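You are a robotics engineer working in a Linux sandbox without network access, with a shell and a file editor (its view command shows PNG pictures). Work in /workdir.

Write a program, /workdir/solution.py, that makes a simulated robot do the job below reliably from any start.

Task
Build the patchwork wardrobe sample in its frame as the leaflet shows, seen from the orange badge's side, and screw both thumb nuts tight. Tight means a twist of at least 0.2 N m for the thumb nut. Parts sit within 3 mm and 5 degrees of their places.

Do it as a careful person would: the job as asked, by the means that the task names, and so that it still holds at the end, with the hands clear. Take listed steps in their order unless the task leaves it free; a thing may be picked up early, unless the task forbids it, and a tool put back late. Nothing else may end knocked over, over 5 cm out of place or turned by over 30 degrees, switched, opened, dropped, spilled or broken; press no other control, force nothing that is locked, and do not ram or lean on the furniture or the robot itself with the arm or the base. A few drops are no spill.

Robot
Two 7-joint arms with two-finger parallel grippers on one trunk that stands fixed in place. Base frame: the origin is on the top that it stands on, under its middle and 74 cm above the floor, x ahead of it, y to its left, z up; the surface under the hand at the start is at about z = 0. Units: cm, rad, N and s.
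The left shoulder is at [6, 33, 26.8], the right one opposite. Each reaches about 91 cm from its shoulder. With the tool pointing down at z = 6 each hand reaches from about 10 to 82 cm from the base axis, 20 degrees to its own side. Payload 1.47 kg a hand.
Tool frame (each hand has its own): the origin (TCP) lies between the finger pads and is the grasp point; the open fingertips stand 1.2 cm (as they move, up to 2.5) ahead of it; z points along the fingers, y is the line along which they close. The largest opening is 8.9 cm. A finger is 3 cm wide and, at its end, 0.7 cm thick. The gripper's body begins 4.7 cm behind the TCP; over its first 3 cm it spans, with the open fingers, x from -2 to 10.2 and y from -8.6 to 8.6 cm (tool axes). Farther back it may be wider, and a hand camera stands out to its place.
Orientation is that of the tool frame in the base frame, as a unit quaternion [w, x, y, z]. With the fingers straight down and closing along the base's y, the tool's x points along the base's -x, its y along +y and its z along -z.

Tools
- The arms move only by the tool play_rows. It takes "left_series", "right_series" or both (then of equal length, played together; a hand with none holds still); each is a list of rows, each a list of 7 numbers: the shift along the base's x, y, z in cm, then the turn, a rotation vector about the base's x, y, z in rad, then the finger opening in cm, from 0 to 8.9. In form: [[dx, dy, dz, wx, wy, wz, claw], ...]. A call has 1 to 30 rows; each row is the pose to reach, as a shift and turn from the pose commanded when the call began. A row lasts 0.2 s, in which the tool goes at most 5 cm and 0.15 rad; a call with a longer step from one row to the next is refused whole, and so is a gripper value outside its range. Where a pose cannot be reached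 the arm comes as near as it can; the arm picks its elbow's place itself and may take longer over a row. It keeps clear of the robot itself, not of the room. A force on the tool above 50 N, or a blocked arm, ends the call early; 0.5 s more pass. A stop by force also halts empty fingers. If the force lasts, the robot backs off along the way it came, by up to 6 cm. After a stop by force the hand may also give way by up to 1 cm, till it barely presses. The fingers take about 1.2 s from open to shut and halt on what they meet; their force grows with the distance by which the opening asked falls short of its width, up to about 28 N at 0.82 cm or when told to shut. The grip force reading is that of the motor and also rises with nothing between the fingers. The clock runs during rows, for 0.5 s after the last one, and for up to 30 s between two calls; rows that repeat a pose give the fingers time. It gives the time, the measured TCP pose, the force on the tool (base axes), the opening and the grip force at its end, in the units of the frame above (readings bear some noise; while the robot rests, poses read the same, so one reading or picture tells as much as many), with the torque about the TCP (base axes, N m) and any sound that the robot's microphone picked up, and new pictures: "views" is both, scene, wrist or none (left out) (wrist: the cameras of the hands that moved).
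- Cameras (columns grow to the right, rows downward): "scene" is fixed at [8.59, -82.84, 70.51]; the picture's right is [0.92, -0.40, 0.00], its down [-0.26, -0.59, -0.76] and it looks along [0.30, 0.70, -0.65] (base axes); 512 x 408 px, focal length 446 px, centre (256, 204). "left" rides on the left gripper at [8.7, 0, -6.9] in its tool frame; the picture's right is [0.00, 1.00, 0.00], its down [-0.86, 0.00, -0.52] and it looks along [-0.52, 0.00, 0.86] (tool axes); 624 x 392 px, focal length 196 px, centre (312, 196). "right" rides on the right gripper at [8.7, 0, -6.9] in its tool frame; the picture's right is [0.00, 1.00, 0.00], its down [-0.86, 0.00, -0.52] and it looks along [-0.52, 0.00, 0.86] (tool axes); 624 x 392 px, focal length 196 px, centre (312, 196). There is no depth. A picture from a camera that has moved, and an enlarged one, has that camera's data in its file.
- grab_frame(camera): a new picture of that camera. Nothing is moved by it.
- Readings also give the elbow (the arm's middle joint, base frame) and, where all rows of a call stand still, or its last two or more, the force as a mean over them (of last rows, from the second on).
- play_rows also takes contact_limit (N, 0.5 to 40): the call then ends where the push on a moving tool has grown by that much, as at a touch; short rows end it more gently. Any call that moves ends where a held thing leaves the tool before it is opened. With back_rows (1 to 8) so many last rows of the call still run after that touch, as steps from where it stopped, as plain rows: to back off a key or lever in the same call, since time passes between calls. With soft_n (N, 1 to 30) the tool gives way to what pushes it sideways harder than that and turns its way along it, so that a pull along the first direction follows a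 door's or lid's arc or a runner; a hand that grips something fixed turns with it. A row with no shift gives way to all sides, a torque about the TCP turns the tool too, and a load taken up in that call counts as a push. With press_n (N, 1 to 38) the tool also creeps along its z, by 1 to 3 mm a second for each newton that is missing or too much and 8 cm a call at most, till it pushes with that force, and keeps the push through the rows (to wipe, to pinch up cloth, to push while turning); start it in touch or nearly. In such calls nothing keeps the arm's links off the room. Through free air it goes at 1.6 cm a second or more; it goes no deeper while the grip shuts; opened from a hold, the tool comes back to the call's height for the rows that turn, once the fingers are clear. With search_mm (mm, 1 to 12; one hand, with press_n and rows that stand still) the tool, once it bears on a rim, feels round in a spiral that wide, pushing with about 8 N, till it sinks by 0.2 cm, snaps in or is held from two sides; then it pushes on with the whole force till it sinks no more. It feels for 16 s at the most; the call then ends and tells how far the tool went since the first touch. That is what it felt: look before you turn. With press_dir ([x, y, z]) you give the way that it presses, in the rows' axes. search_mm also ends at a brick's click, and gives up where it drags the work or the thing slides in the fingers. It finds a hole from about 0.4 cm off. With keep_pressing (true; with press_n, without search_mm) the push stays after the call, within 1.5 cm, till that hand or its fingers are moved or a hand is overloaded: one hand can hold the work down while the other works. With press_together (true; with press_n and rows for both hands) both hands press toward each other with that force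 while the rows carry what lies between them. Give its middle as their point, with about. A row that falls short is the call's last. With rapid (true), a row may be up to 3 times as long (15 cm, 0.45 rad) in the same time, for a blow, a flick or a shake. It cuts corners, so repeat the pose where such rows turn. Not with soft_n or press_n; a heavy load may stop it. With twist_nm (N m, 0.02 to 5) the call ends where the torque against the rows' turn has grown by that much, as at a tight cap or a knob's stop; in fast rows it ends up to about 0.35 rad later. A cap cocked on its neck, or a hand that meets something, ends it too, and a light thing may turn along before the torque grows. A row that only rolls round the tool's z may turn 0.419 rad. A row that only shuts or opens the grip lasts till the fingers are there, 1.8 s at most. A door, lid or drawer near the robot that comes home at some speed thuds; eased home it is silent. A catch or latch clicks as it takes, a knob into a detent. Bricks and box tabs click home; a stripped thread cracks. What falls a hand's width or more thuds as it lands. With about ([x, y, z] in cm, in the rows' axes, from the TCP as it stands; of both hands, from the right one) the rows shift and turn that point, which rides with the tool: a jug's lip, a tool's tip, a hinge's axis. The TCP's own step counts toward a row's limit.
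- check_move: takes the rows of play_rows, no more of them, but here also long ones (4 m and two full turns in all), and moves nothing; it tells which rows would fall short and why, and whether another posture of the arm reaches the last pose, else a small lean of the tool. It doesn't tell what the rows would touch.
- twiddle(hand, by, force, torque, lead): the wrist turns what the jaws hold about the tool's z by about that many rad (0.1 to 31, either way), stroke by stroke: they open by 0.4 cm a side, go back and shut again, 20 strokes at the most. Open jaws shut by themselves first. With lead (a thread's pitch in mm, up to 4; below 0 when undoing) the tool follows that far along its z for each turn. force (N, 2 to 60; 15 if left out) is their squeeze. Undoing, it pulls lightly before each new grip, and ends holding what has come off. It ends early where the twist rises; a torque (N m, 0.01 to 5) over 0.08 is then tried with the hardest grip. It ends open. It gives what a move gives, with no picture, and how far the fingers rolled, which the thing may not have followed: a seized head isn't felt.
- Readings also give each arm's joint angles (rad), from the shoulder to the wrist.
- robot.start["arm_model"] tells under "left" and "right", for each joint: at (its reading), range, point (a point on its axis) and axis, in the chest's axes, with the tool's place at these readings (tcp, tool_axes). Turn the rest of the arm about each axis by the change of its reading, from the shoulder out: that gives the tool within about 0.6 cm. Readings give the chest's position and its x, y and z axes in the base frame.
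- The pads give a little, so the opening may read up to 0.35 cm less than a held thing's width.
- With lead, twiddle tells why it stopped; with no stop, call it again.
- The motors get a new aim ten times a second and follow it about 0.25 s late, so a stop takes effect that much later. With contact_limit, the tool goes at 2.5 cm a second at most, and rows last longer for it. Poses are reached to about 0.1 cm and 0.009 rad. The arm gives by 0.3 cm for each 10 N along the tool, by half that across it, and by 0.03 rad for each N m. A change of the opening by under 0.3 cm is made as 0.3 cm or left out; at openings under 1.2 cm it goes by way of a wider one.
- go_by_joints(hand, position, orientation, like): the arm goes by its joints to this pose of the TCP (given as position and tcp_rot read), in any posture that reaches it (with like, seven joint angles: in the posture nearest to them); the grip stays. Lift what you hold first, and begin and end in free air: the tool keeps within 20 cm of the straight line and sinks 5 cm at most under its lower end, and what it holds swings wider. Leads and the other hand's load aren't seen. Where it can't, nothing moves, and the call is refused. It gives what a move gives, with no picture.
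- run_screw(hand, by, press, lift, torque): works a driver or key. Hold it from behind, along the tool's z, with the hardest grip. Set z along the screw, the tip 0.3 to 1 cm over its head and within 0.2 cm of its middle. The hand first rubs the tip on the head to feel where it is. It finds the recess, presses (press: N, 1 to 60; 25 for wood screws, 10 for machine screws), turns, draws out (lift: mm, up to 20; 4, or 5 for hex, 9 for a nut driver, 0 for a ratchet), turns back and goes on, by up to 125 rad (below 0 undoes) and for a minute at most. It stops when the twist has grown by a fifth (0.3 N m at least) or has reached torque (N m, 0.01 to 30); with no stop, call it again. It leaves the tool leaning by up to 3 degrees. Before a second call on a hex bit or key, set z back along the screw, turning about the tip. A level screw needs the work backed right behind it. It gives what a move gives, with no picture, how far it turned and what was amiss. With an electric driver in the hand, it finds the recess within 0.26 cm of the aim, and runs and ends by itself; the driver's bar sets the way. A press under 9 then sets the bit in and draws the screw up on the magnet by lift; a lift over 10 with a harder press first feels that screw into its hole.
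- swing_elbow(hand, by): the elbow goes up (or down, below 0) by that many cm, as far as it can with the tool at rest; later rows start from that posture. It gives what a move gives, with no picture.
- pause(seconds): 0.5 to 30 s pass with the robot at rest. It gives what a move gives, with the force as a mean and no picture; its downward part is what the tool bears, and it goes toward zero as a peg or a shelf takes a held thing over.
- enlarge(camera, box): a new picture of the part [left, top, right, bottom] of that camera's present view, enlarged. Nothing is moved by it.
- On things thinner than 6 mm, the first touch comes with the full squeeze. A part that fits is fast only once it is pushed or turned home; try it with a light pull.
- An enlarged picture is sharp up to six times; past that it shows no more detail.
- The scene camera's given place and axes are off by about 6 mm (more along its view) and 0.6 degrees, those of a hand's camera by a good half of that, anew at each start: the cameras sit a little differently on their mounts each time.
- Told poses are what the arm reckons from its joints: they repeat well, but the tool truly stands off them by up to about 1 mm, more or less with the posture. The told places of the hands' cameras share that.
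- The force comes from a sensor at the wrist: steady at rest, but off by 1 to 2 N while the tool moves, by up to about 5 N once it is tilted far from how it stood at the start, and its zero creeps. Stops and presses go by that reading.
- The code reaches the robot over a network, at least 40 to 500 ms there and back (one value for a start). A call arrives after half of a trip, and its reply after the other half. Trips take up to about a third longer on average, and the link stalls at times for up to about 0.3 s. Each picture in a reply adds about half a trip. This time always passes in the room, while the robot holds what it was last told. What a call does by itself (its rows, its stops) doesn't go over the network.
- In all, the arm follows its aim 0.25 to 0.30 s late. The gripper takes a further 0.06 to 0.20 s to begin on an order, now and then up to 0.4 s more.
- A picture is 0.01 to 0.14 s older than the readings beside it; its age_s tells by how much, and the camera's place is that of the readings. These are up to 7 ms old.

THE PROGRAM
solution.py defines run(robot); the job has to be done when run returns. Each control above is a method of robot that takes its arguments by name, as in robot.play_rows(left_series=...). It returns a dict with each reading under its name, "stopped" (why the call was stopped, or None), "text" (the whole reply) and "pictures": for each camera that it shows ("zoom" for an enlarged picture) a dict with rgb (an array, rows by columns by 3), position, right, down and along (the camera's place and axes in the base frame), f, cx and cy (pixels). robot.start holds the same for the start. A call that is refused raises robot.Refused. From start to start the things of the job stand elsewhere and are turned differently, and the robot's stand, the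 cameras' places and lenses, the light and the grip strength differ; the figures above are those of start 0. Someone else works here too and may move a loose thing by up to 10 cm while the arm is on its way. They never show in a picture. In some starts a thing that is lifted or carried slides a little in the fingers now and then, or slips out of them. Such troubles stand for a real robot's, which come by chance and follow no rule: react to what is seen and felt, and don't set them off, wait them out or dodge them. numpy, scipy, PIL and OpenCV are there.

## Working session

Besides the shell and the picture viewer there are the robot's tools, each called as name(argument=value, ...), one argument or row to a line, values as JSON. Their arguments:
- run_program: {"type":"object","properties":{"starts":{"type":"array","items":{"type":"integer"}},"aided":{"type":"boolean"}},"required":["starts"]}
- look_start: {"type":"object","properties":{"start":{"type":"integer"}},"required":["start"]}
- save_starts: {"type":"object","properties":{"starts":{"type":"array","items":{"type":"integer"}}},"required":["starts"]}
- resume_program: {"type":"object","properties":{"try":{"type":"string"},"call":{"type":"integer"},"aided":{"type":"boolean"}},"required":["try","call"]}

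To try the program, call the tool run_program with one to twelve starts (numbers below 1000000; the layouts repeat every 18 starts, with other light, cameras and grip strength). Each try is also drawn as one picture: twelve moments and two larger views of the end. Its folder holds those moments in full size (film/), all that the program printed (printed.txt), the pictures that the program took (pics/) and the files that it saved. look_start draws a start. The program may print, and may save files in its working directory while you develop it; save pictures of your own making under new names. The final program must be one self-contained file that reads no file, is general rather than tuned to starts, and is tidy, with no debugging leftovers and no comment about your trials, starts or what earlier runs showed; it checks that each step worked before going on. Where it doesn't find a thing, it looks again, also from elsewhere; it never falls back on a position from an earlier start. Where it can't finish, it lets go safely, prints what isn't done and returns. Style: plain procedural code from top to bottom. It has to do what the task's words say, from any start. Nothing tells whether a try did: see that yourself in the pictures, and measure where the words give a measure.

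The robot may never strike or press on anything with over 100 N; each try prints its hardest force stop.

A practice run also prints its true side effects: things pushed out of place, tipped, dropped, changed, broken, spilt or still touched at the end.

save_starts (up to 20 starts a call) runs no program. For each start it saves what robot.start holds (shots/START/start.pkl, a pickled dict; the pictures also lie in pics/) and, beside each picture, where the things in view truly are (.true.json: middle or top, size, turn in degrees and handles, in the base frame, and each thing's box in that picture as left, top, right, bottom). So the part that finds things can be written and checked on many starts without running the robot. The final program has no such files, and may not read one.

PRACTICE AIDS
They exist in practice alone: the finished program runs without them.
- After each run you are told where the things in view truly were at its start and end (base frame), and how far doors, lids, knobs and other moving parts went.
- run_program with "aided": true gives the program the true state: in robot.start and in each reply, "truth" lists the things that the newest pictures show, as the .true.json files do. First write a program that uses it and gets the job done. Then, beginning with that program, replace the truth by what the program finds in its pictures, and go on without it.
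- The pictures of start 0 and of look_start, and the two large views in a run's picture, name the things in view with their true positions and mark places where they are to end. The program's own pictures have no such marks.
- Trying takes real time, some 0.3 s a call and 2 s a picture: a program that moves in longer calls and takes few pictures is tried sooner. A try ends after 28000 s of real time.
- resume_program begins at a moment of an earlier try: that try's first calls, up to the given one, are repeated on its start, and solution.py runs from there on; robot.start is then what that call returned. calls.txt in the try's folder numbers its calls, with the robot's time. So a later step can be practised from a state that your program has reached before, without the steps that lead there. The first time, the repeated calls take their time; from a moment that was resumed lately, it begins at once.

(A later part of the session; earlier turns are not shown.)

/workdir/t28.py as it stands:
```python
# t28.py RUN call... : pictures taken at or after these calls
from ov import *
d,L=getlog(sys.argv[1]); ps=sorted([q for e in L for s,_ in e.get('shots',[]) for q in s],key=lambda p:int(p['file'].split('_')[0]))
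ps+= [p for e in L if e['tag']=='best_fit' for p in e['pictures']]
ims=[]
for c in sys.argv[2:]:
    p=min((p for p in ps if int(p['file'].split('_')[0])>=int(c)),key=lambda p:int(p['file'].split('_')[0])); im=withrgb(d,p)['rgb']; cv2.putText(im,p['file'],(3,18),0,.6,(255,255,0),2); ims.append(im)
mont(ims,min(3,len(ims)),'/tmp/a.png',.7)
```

```bash
cd /workdir; python3 t28.py 040_start176 722 800 1455; cp /tmp/a.png /tmp/a1.png; python3 t28.py 040_start189 2790 2870 2875; cp /tmp/a.png /tmp/a2.png; grep -E "SEARCH|DRAG|PLAN|Mishap" runs/040_start183/dev.txt | awk -F'[][]' '$2>1750' | cut -c1-120 | head -24;  grep -E "SEARCH|DRAG|PLAN|Mishap|INJ" runs/040_start189/dev.txt | awk -F'[][]' '$2>1199' | cut -c1-110 | head -70
```

```text
[1755] Mishap: injected
[1827] ! SEARCH strip [25.   7.1  0.5] [-0.  1.  0.] 0.93 0.0
[1859] PLAN ('strip', 'brass', 1) left [ 11.2 -15.5   1.2] 2.0 put_down 2976.2
[1878] PLAN ('strip', 'brass', 1) left [23.  -7.   1.2] 0.8 set_in 3031.8
[1902] !PLAN ('strip', 'brass', 0) right [24.6  7.5  0.5] 0.6 hand_over 3079.7
[1936] PLAN ('strip', 'brass', 0) left [23.  -4.   1.2] 0.8 set_in 3157.8
[1946] Mishap: injected
[2020] ! SEARCH strip [10.4 -2.1  0.6] [ 0.  0. -1.] 0.82 0.05
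[2022] PLAN ('strip', 'brass', 0) right [10.4 -2.1  1.2] 2.6 set_in 3275.8
[2043] Mishap: no part for the next step is at hand
[2106] Mishap: the strip lies out of the fingers' reach
[2166] Mishap: the strip lies out of the fingers' reach
[2225] Mishap: the strip lies out of the fingers' reach
[2286] Mishap: the strip lies out of the fingers' reach
[2345] Mishap: the strip lies out of the fingers' reach
[2408] Mishap: the strip lies out of the fingers' reach
[2467] Mishap: the strip lies out of the fingers' reach
[2526] Mishap: the strip lies out of the fingers' reach
[2587] Mishap: the strip lies out of the fingers' reach
[2646] Mishap: the strip lies out of the fingers' reach
[2707] Mishap: the strip lies out of the fingers' reach
[2766] Mishap: the strip lies out of the fingers' reach
[1200] !INJECT tall [21. -2. 37.]
[1200] Mishap: injected
[1284] ! SEARCH tall [12.  10.8  0.5] [ 0. -1.  0.] 0.83 0.0
[1290] PLAN ('medium', 'brown', 1) left [ 19.  -29.7   5. ] 2.9 put_down 2333.1
[1310] PLAN ('medium', 'brown', 1) left [44.   1.   4.4] 0.8 set_in 2393.9
[1332] PLAN ('low', 'brown', -1) left [20.2 41.8  2.8] 1.8 put_down 2436.9
[1352] PLAN ('low', 'brown', -1) right [44.   1.   2.8] 0.8 set_in 2492.0
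[1363] !INJECT low [45.  1. 30.]
[1363] Mishap: injected
[1436] ! SEARCH low [44.7  4.1  0.5] [ 0. -1. -0.] 0.99 0.0
[1438] !PLAN ('tall', 'white', 0) right [10.7  7.6  0.5] 0.6 hand_over 2630.8
[1472] PLAN ('tall', 'white', 0) right [44.  -5.   6.8] 0.9 set_in 2711.5
[1497] !PLAN ('low', 'brown', -1) left [44.1  5.3  0.5] 0.6 hand_over 2770.5
[1529] PLAN ('low', 'brown', -1) right [44.  -5.   2.8] 1.0 set_in 2842.9
[1539] !INJECT low [ 23. -10.  33.]
[1539] Mishap: injected
[1619] ! SEARCH low [ 24.1 -11.1   0.5] [-0. -1. -0.] 0.68 0.15
[1628] ! SEARCH low [ 17.1 -29.2   1.2] [ 0.08 -1.    0.04] 0.63 0.0
[1637] ! SEARCH low [ 46.3 -13.9   0.5] [-0.    0.95 -0.31] 0.54 0.7
[1657] !PLAN ('low', 'brown', -1) right [ 15.7 -29.1   1.2] 4.3 lay_down 3043.2
[1665] Mishap: the low is not in the fingers
[1745] ! SEARCH low [ 24.1 -11.2   0.4] [ 0. -1.  0.] 0.67 0.15
[1754] ! SEARCH low [ 17.1 -29.1   1.2] [ 0.08 -1.    0.05] 0.61 0.0
[1768] ! SEARCH low [ 16.6 -29.4   1. ] [0.   1.   0.04] 0.59 0.0
[1789] !PLAN ('low', 'brown', -1) right [ 15.7 -29.1   1.2] 5.2 lay_down 3263.2
[1793] Mishap: the low is not where it was seen
[1873] ! SEARCH low [ 24.1 -11.2   0.4] [-0. -1. -0.] 0.64 0.15
[1882] ! SEARCH low [ 17.  -29.2   1. ] [ 0.04 -1.    0.01] 0.61 0.1
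[1896] ! SEARCH low [ 16.6 -30.    0.1] [ 0.   -1.   -0.04] 0.52 0.1
[1909] ! SEARCH low [ 26.7 -29.4   0.8] [-0.02 -0.99  0.13] 0.54 0.0
[1921] ! SEARCH low [ 24.2 -11.3   0.5] [-0.  1.  0.] 0.83 0.15
[1922] ! DRAG low left 0.0 [ 23.9 -11.3   3.6] [0. 8. 0.] 2.8
[1996] ! SEARCH low [24.2 -3.2  0.5] [-0. -1. -0.] 0.76 0.15
[2005] ! SEARCH low [ 17.1 -29.2   1. ] [ 0.04 -1.    0.01] 0.63 0.1
[2028] ! SEARCH low [24.1 -3.   0.5] [-0. -1.  0.] 0.55 0.15
[2029] ! DRAG low right 0.0 [23.8 -3.2  3.5] [0. 8. 0.] 2.9
[2111] ! SEARCH low [24.1  4.8  0.5] [ 0.  1. -0.] 0.72 0.15
[2120] ! SEARCH low [ 17.1 -29.2   1.2] [ 0.07 -1.    0.  ] 0.63 0.1
[2135] ! SEARCH low [24.2  4.7  0.5] [-0.  1.  0.] 0.73 0.15
[2150] ! SEARCH low [24.1  4.8  0.5] [-0.  1.  0.] 0.73 0.15
[2160] ! SEARCH low [24.1  4.8  0.5] [-0.  1. -0.] 0.75 0.15
[2175] ! SEARCH low [36.7 26.8  0.3] [0. 1. 0.] 0.47 0.0
[2188] ! SEARCH low [ 26.6 -29.8   1.1] [ 0.01 -1.   -0.02] 0.58 0.0
[2200] ! SEARCH low [24.1  4.8  0.5] [-0.  1.  0.] 0.79 0.15
[2201] ! DRAG low right 0.0 [23.7  4.8  3.6] [-0. -8.  0.] 2.8
[2276] ! SEARCH low [24.2 -3.3  0.5] [0. 1. 0.] 0.86 0.15
[2279] ! DRAG low right 0.0 [23.9 -3.3  3.6] [0. 8. 0.] 3.1
[2364] ! SEARCH low [24.1  4.9  0.5] [-0. -1. -0.] 0.71 0.15
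[2373] ! SEARCH low [ 17.1 -29.2   1.3] [ 0.12 -0.99  0.06] 0.6 0.1
[2386] ! SEARCH low [24.2  4.8  0.5] [-0. -1.  0.] 0.85 0.15
[2389] ! DRAG low right 0.0 [23.9  4.8  3.5] [-0. -8.  0.] 3.3
[2467] ! SEARCH low [24.2 -3.2  0.5] [-0. -1. -0.] 0.77 0.15
[2478] ! SEARCH low [ 17.  -29.1   0.8] [ 0.05 -1.    0.02] 0.65 0.1
[2490] ! SEARCH low [24.  -3.1  0.5] [ 0. -1.  0.] 0.64 0.15
[2493] ! DRAG low left 0.0 [23.8 -3.2  3.6] [0. 8. 0.] 2.9
[2573] ! SEARCH low [23.9  4.9  0.5] [-0.  1. -0.] 0.58 0.15
[2582] ! SEARCH low [ 17.1 -29.2   1.2] [ 0.08 -1.   -0.  ] 0.6 0.1
[2594] ! SEARCH low [24.1  4.8  0.5] [ 0. -1. -0.] 0.82 0.15
[2595] ! DRAG low left 0.0 [23.8  4.8  3.6] [-0. -8.  0.] 2.9
[2671] ! SEARCH low [24.1 -3.3  0.5] [0. 1. 0.] 0.8 0.15
[2682] ! SEARCH low [ 17.1 -29.2   1.2] [ 0.08 -1.    0.04] 0.59 0.1
[2694] ! SEARCH low [23.9 -3.1  0.5] [-0.  1. -0.] 0.67 0.15
[2697] ! DRAG low left 0.0 [23.7 -3.3  3.6] [0. 8. 0.] 2.7
[2777] ! SEARCH low [23.9  4.8  0.5] [-0.  1.  0.] 0.61 0.15
[2786] ! SEARCH low [ 17.  -29.3   1. ] [ 0.06 -1.    0.04] 0.63 0.1
[2798] ! SEARCH low [24.   4.7  0.5] [-0.  1. -0.] 0.81 0.15
[2799] ! DRAG low left 0.0 [23.7  4.7  3.6] [-0. -8.  0.] 2.7
[2878] ! SEARCH low [24.  -3.4  0.5] [-0.  1.  0.] 0.77 0.15
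[2887] ! SEARCH low [ 17.  -29.3   1. ] [ 0.05 -1.    0.01] 0.69 0.1
[2899] ! SEARCH low [23.9 -3.3  0.5] [-0. -1.  0.] 0.67 0.15
```

```bash
cd /workdir && python3 -c "
import cv2,numpy as np
a,b=cv2.imread('/tmp/a1.png'),cv2.imread('/tmp/a2.png'); cv2.imwrite('/tmp/a.png',np.vstack([a,b]))"
```

```text
(no output)
```

View /tmp/a.png

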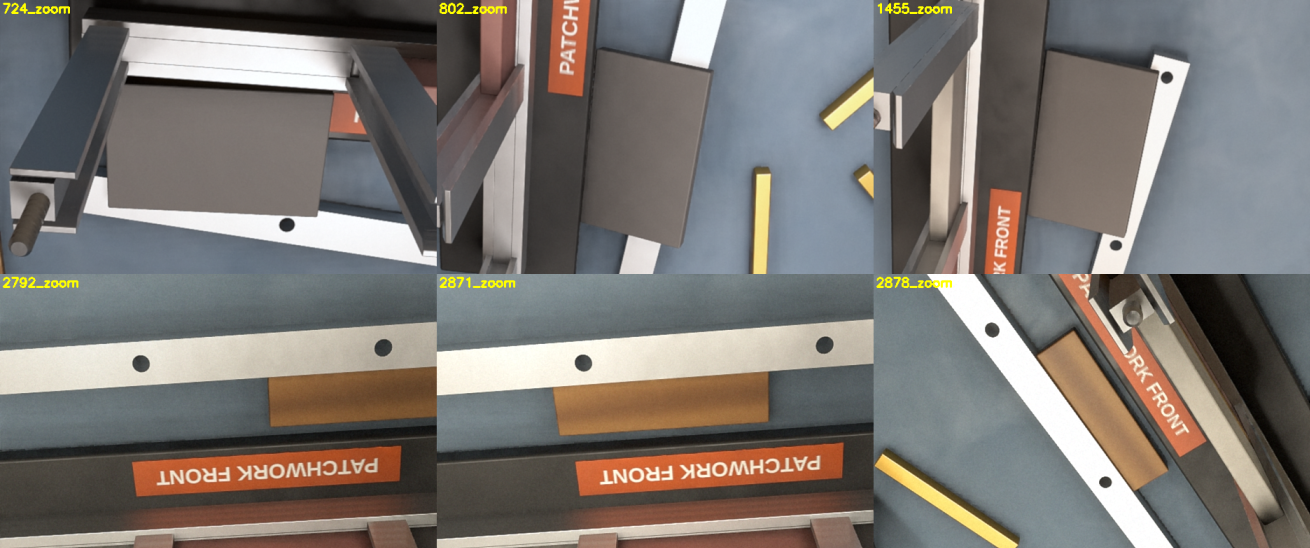

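```bash
cd /workdir; ls; wc -l src/*.py; cat build.sh drill.sh
```

```text
build.sh
calib.pkl
devlib.py
drill.sh
ds.py
e1.py
e2.py
e3.py
e4.py
e5.py
e6.py
e7.py
ed.py
fitdev.py
fits.pkl
layouts.txt
mk.sh
mkresume.py
mont.py
ov.py
pics
proto.py
refit.py
resume.pkl
runs
shots
solution.py
src
src_v1
start0
stitch.py
t1.py
t10.py
t11.py
t12.py
t13.py
t14.py
t15.py
t16.py
t17.py
t18.py
t19.py
t2.py
t20.py
t21.py
t22.py
t23.py
t24.py
t25.py
t26.py
t27.py
t28.py
t29.py
t3.py
t30.py
t31.py
t4.py
t5.py
t6.py
t7.py
t8.py
t9.py
tcal.py
tdev.py
    64 src/a_head.py
   288 src/b_motion.py
    51 src/c_camera.py
   105 src/d_edges.py
    86 src/e_shapes.py
   307 src/f_survey.py
   283 src/g_plan.py
   198 src/h_handle.py
   170 src/i_build.py
   307 src/k_lost.py
   207 src/m_right.py
   188 src/w_run.py
    94 src/x_dev.py
    55 src/y_drill.py
  2403 total
#!/bin/bash
# build.sh [extra file]  : concatenates the sources
cd /workdir; cat src/[a-w]_*.py $1 > solution.py; python3 -m pyflakes solution.py 2>/dev/null; python3 -c "import ast;ast.parse(open('solution.py').read())"
#!/bin/bash
cd /workdir; sed "s/MODE_X/$1/" src/y_drill.py | cat src/x_dev.py - > /tmp/dev.py; ./build.sh /tmp/dev.py
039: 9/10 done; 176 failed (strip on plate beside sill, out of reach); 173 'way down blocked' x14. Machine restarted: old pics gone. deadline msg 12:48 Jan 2
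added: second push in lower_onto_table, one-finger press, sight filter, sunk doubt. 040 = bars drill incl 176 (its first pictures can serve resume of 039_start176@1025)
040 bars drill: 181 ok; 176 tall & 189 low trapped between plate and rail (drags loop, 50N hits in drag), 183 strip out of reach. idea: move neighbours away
```

```bash
cd /workdir; cat src/a_head.py src/g_plan.py
```

```text
"""Builds the patchwork wardrobe sample: stiles, panels and strips, top rail, thumb nuts.

Lengths are in cm and angles in rad. Everything is found with the hand cameras, whose
mounts are first calibrated on the frame. A pose is a pair (position, axes). A hand's
"bearing" is the direction, seen from above, in which its camera stands out (the tool's x).
A part's own origin is the middle of its top face; the fingers close along its y.
The frame's x points away from the badge and its y to the left.
"""
from collections import Counter
from itertools import chain, islice, product

import cv2
import numpy as np
from scipy import fft, ndimage
from scipy.optimize import least_squares
from scipy.spatial.distance import cdist
from scipy.spatial.transform import Rotation

HANDS = ("right", "left")
OTHER = {"right": "left", "left": "right"}
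SIDE = {"right": -1.0, "left": 1.0}
SHOULDER = {"right": np.array([6.0, -33.0, 26.8]), "left": np.array([6.0, 33.0, 26.8])}
CAMERA = np.array([8.7, 0.0, -6.9])
CAMERA_AXES = np.array([[0.0, -0.8563, -0.5165], [1.0, 0.0, 0.0], [0.0, -0.5165, 0.8563]])
WIDE_OPEN = 8.9
FELL_SHORT = "the arm fell short"
UP = np.array([0.0, 0.0, 1.0])
SIGNS = np.array(list(product((-1, 1), repeat=3)))
FACES = Rotation.create_group("O")    # the 24 ways to lay a box down

# The leaflet's steps, each a list of (kind, colour, bay or side), with the left one as 1 and the right one as -1.
STRIPS = [("strip", "brass", 1), ("strip", "brass", 0), ("strip", "brass", -1)]
LEAFLET = [[("stile", "metal", 1), ("stile", "metal", -1)],
           [("tall", "dark", 1), ("medium", "red", 0), ("medium", "white", -1)], STRIPS,
           [("medium", "brown", 1), ("tall", "white", 0), ("low", "brown", -1)], STRIPS,
           [("low", "white", 1), ("low", "dark", 0), ("tall", "red", -1)],
           [("rail", "metal", 0)], [("nut", "black", 1), ("nut", "black", -1)]]
SIZE = {"strip": (11.0, 1.0, 1.2), "low": (11.0, 1.0, 2.8), "medium": (11.0, 1.0, 4.4), "tall": (11.0, 1.0, 6.8),
        "stile": (1.9, 2.0, 18.6), "rail": (38.0, 2.2, 1.3), "nut": (2.6, 2.6, 1.65)}
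PANELS = ("low", "medium", "tall")
BARS = ("strip", *PANELS)
BEVEL = 0.04
BAY_PITCH = 11.92
SILL = 4.0          # height of the bottom rail, on which the panels stand
STILE_TOP = 20.4
POST_TOP = 20.5
STUD_TOP = 23.2
RACK_FLOOR = 0.6
STAND_FLOOR = 0.8
EASEL_TOP = 27.5

robot = None
state = {}


class Trouble(Exception):
    """A step did not work."""


def check(condition, complaint):
    if not condition:
        raise Trouble(complaint)


# ---------------------------------------------------------------- planning

FINGERTIP = 2.49    # ahead of the TCP, with the fingers nearly shut
HOVER = 9.0
GRIP_DEPTH = {"stile": 3.6, "strip": 0.95, "rail": 1.08, "nut": 1.15, **dict.fromkeys(PANELS, 1.2)}


def fingertip(gap):
    """How far the fingertips stand ahead of the TCP; they swing back as they open."""
    return np.sqrt(5.5 ** 2 - (max(gap, 1.0) / 2 - 0.9) ** 2) - 3.0


def grip_on(kind, offset=None, lean=0.0, twist=0.0, face=np.eye(3), shallow=0.0):
    """How to take a part over one of its faces, with the tool's pose in the part's axes as it comes and once it holds.

    Bars are taken off their middle, so that the camera clears the stiles. The closing jaws undo a twist.
    """
    offset = 1.2 * (kind in BARS) if offset is None else offset
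    _, width, height = np.abs(SIZE[kind] @ face)
    top = height / 2 * face[:, 2] - SIZE[kind][2] / 2 * UP, face
    depth = min(GRIP_DEPTH[kind], height - 0.2 - 1.5 * abs(np.sin(lean))) - shallow
    tip, axes = np.array([offset, 0, -depth]), turn([0, lean, 0]) @ pointing_down(0)
    return dict(width=width, opening=width + (2.2 if kind == "stile" else 1.4) + 3.3 * abs(twist) - 1.5 * shallow,
                coming=compose(top, backed((tip, turn(twist * UP) @ axes), fingertip(width))),
                holding=compose(top, backed((tip, axes), fingertip(width))), by_top=face[2, 2] > 0.9,
                depth=GRIP_DEPTH[kind], cost=2 * abs(lean) + 4 * abs(twist) + 0.1 * abs(offset) + 8 * shallow)


def in_frame(hand, point, angle=0.0):
    """A pose given in the frame's own axes, as this hand reckons it."""
    middle, yaw = state["frame"][hand]
    return placed(np.array(point, float), middle, yaw), turn((yaw + angle) * UP)


def frame_box(half_depth, half_length, height=STUD_TOP, y=0.0):
    return in_frame("right", [0, y, height])[0], state["frame"]["right"][1], half_depth, half_length


def box_round(kind, pose):
    """The upright box round a part: (middle of its top, angle, half length, half width)."""
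    spans = pose[1][:2] * SIZE[kind]
    angle = np.arctan2(*spans[::-1, np.linalg.norm(spans, axis=0).argmax()])
    corners = placed(corners_of(kind, pose), 0, -angle)
    low, high = corners.min(0), corners.max(0)
    top = placed(np.r_[(low + high)[:2] / 2, high[2] + (kind == "stile")], 0, angle)
    return top, angle, *(high - low)[:2] / 2


def filled_up_to(bay):
    return SILL + sum(SIZE[kind][2] for kind, _, where in state["done"] if kind in BARS and where == bay)


def obstacles(without=None):
    """Upright boxes for all that stands on the table."""
    stiles = [side for kind, _, side in state["done"] if kind == "stile"]
    boxes = [frame_box(4.5, 20.0, 1.6), frame_box(1.2, 19.0, 21.8 if ("rail", "metal", 0) in state["done"] else SILL)]
    boxes += [frame_box(0.5, 5.5, filled_up_to(bay), bay * BAY_PITCH) for bay in (-1, 0, 1)]
    boxes += [frame_box(1.0, 1.0, STUD_TOP + 0.5, y * BAY_PITCH / 2) for y in (-3, 3, *stiles)]
    boxes += [(SHOULDER[hand] + 3 * UP, angle, 4.5, 2.6) for hand in HANDS for angle in np.arange(3) * np.pi / 3]
    boxes += [(11 * UP, 0.0, 4.5, 4.5), (60 * UP, 0.0, 2.5, 2.5), *state["easel"]]
    boxes += [(np.array([state["far edge"] + 11.5, 0, 90]), 0.0, 10.0, 150.0)]
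    boxes += [(np.r_[position[:2], 3.5], 0.0, 3.0, 3.0) for position, _ in state["empty stands"]]
    return boxes + [box_round(part["kind"], part["pose"]) for part in state["parts"] if part is not without]


def clearance(points, boxes):
    """The least distance from points to upright boxes."""
    least = np.inf
    for top, angle, *half in boxes:
        local = (points[points[:, 2] < top[2] + 4] - top) @ turn(angle * UP)
        beyond = np.c_[np.abs(local[:, :2]) - half, local[:, 2]]
        distance = np.linalg.norm(np.maximum(beyond, 0), axis=1) + np.minimum(beyond.max(1), 0)
        least = distance.min(initial=least)
    return least


def hand_shape(opening):
    """Points on the fingers, the gripper, the camera and the wrist, in the tool's axes."""
    rises, tip = np.arange(0, 7.3, 1.2), fingertip(opening - 1.4)
    widths = opening / 2 + np.minimum(0.7 + 0.45 * rises, 4.15)
    layers = [oblong(-1.5, 1.5, -width, width, tip - rise, 1.6) for rise, width in zip(rises, widths)]
    layers += [oblong(-x, x, -5.2, 5.2, z, 1.8) for x, z in ((2, -4.7), (2.5, -7), (3.75, -9.5), (3.75, -12))]
    layers += [oblong(2, 10.4, -2.2, 2.2, z, 1.8) for z in (-4.7, -7, -9)]
    layers += [ring(0, 0, z, 4.4) for z in np.arange(-14.5, -30, -2.5)]
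    return np.concatenate(layers)[:, 0]


def part_shape(kind):
    """Points on a part's sides, in its own axes."""
    length, width, height = SIZE[kind]
    levels = np.linspace(-height, 0, int(height / 2) + 2)
    return np.concatenate([oblong(-length / 2, length / 2, -width / 2, width / 2, z, 1.5)[:, 0] for z in levels])


def arm_underside(hand, pose):
    """Points along the underside of the forearm and the wrist, with the elbow up."""
    elbow, wrist = elbow_when_up(hand, pose), wrist_centre(hand, *pose)
    line = strokes([(elbow + wrist) / 2, wrist, backed(pose, 24.7)[0]], 2.0)[:, 0]
    shell = np.concatenate([lattice([(-2, 2), (-2, 2), [-4.8]]), ring(0, 0, -2, 5.8)[:, 0]])
    return (line[:, None] + shell).reshape(-1, 3)


def room_along(hand, poses, shape, boxes):
    """How near the arm, with this shape at its end, comes to the boxes on its way through the poses."""
    points = [np.concatenate([posed(shape, pose), arm_underside(hand, pose)]) for pose in poses]
    return clearance(np.concatenate(points), boxes)


def cost_to_reach(hand, pose, opening, boxes):
    """A price for bringing the open hand to a pose on the table; infinite where it cannot be done."""
    if pose[1][2, 2] > -0.5 or not (in_reach(hand, *pose) and in_reach(hand, *backed(pose, HOVER))):
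        return np.inf
    hover, shape = backed(pose, HOVER), hand_shape(opening)
    room = room_along(hand, [pose], shape, boxes) if posed(shape, pose)[:, 2].min() > 0.05 else 0
    if room > 0.15:
        way = straight([pose, hover], 3.0) + swing(hand, way_up(hand, hover, 33.0))[::2]
        room = min(room, room_along(hand, way, shape, boxes))
    return 1 / min(room, 3.0) + strain(hand, pose) if room > 0.15 else np.inf


def strain(hand, pose):
    """A price for working very near or very far."""
    return ((np.linalg.norm(wrist_centre(hand, *pose) - SHOULDER[hand]) - 39) / 25) ** 4


def pose_of(part, turned):
    return part["pose"][0], part["pose"][1] @ turn(turned * UP)


def pick_pose(way):
    return compose(pose_of(way["part"], way["turned"]), way["coming"])


def cost_of_failures(hand, pose):
    """A price for trying again what went wrong before."""
    same = [np.linalg.norm(pose[0] - position) < 1.5 and np.linalg.norm(pose[1] - axes) < 0.3
            for failed, (position, axes) in state["failed"] if failed == hand]
    return 0.3 * bool(same) + (0, 4, np.inf)[min(sum(same), 2)]


def ways_to_take(part, grips):
    """All ways in which a part can be picked up, the best first; none if it lies low and has defeated two grips."""
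    if part.get("failed grips", 0) > 1 and (part["rest"] == "fallen" or part["kind"] == "nut"):
        return []
    boxes, ways = obstacles(part), []
    for hand in HANDS:
        for turned in np.arange(0, 6.2, np.pi / 4 if part["kind"] == "nut" else np.pi):
            for grip in grips:
                way = dict(grip, hand=hand, part=part, turned=turned)
                pick = pick_pose(way)
                way["cost"] += cost_to_reach(hand, pick, grip["opening"], boxes) + cost_of_failures(hand, pick)
                ways.append(way)
    return sorted((way for way in ways if way["cost"] < np.inf), key=lambda way: way["cost"])


def seats(hand, step):
    """The poses that a step's part may take in the frame; in a side bay, the camera keeps away from the post."""
    kind, _, bay = step
    if kind == "stile":
        return [in_frame(hand, [0, bay * BAY_PITCH / 2, STILE_TOP], angle) for angle in (0, np.pi)]
    if kind == "rail":
        return [in_frame(hand, [0, 0, POST_TOP + SIZE[kind][2]], side * np.pi / 2) for side in (-1, 1)]
    if kind == "nut":
        top = [0, 1.5 * BAY_PITCH * bay, STUD_TOP + 0.85]
        return [in_frame(hand, top, polar(hand, in_frame(hand, top)[0])[1])]
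    top = [0, bay * BAY_PITCH, filled_up_to(bay) + SIZE[kind][2]]
    return [in_frame(hand, top, side * np.pi / 2) for side in (-1, 1) if side != bay]


def before_seat(way, seat):
    """The tool's poses on the last of the way to a seat: well clear of the frame, then just beside it."""
    hand, kind = way["hand"], way["part"]["kind"]
    height = STILE_TOP + 7 if kind == "stile" else STUD_TOP + SIZE[kind][2] + (3.0 if kind == "nut" else 2.0)
    position, axes = compose((np.r_[seat[0][:2], height], seat[1]), way["holding"])
    front = -heading(state["frame"][hand][1])
    axes = turn(-0.3 * np.sign(wrist_roll(hand, position, axes)) * (kind == "stile") * UP) @ axes
    turned = turn(-0.3 * np.sign(wrist_roll(hand, position, axes)) * (kind != "rail") * UP) @ axes
    for distance in (10.0, 6.5, -5.0):
        clear = position + distance * front, turned
        if in_reach(hand, *clear) and strain(hand, clear) < 0.6:
            break
    return [clear, (position + 3.0 * front, axes)]


def carrying_height(way):
    """How high the tool goes so that the part clears the easel."""
    corners = corners_of(way["part"]["kind"], inverse(way["holding"]))
    return EASEL_TOP + 1.5 + corners[:, 2].max()


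def way_to_seat(way, seat):
    poses = before_seat(way, seat)
    return route(way["hand"], backed(pick_pose(way), HOVER), poses[0], carrying_height(way)) + poses[1:]


def cost_to_carry(way, seat):
    """A price for carrying a part, taken in this way, to a seat."""
    hand, part, poses = way["hand"], way["part"], way_to_seat(way, seat)
    ends = before_seat(way, seat) + [compose(seat, way["holding"])]
    if not all(in_reach(hand, *pose) for pose in ends):
        return np.inf
    room = room_along(hand, poses, posed(part_shape(part["kind"]), inverse(way["holding"])), obstacles(part))
    twist = abs(wrist_roll(hand, *poses[0]) - wrist_roll(hand, *poses[-1]))
    return 0.5 / min(room, 1.5) + 0.03 * twist + strain(hand, poses[-1]) if room > 0.3 else np.inf


def twists_for(part):
    """How far the jaws may come askew: a bar on the open table turns with them."""
    return (0, 0.3, -0.3) if part["rest"] == "table" and part["kind"] in BARS else (0,)


def direct_plans(step, part):
    """All ways to take a part straight to its seat."""
    plans = [dict(way, cost=way["cost"] + cost_to_carry(way, seat), step=step, seat=seat, then=set_in)
             for way in ways_to_take(part, [grip_on(step[0], twist=twist) for twist in twists_for(part)])
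             for seat in seats(way["hand"], step)]
    return [plan for plan in plans if plan["cost"] < np.inf]


def free_poses(part, axes):
    """Poses with these axes, turned to any side, in which a part rests on open table; the handiest first."""
    boxes, shape = obstacles(part), part_shape(part["kind"]) @ axes.T
    middle = np.r_[shape.mean(0)[:2], shape[:, 2].min()]
    for spot in sorted(state["free spots"], key=lambda spot: max(abs(polar(hand, spot)[0] - 42) for hand in HANDS)):
        for angle in np.arange(4) * np.pi / 4:
            points = placed(shape - middle, spot, angle)
            if open_table(points).min() > 1.5 and clearance(points, boxes) > 3.5:
                yield placed(-middle, spot, angle), turn(angle * UP) @ axes


def handy_poses(part, step):
    """Free poses from which an upright part can go straight to its seat."""
    return (pose for pose in free_poses(part, np.eye(3))
            if any(plan["cost"] < 2 for plan in direct_plans(step, dict(part, pose=pose, rest="table"))))


def places_to_put(way, poses):
    """Those of the poses, or the same turned half round, in which a part taken in this way can be set down."""
    boxes, shape = obstacles(way["part"]), posed(hand_shape(way["opening"]), way["holding"])
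    for position, axes in poses:
        middle = corners_of(way["part"]["kind"], (position, axes)).mean(0) * [1, 1, 0]
        for pose in ((position, axes), (placed(position - middle, middle, np.pi), turn(np.pi * UP) @ axes)):
            pose = shifted(pose, max(0.1 - posed(shape, pose)[:, 2].min(), 0) * UP)
            tool = compose(pose, way["holding"])
            if cost_of_failures(way["hand"], tool) < 4 and cost_to_reach(way["hand"], tool, way["opening"], boxes) < 1.5:
                yield pose


def can_take(way, *further):
    """Asks the robot whether the hand gets to a part and on through further poses, with the other hand out of its way."""
    hand, pick = way["hand"], pick_pose(way)
    park(OTHER[hand])
    there = route(hand, state["aim"][hand], backed(pick, HOVER), 33.0)
    return can_follow(hand, there + [pick]) and (not further or can_follow(hand, there + list(further)))


def parts_for(step):
    return [part for part in state["parts"] if (part["kind"], part["colour"]) == step[:2]]


def plan_direct(steps):
    """The best plan for any of these steps, or None."""
    plans = [plan for step in steps for part in parts_for(step) for plan in direct_plans(step, part)]
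    for plan in sorted(plans, key=lambda plan: plan["cost"]):
        if can_take(plan, *way_to_seat(plan, plan["seat"])):
            return plan
    return None


def plan_detour(step, part):
    """A plan to move an upright part that cannot go straight to its seat to a handier spot, or None."""
    if step[0] == "stile" or part["pose"][1][2, 2] < 0.8:
        return None
    grips = [grip_on(step[0], offset, lean, twist) for offset in ((1.2, -3.5, 3.5) if step[0] in BARS else (0,))
             for lean in (0, 0.35, -0.35, 0.6, -0.6, 0.85, -0.85) for twist in twists_for(part)]
    ways = ways_to_take(part, grips)
    poses = list(islice(handy_poses(part, step), 20)) if ways else []
    for way in ways:
        if any(places_to_put(way, poses)) and can_take(way):
            return dict(way, step=step, then=put_down)
    return None
```

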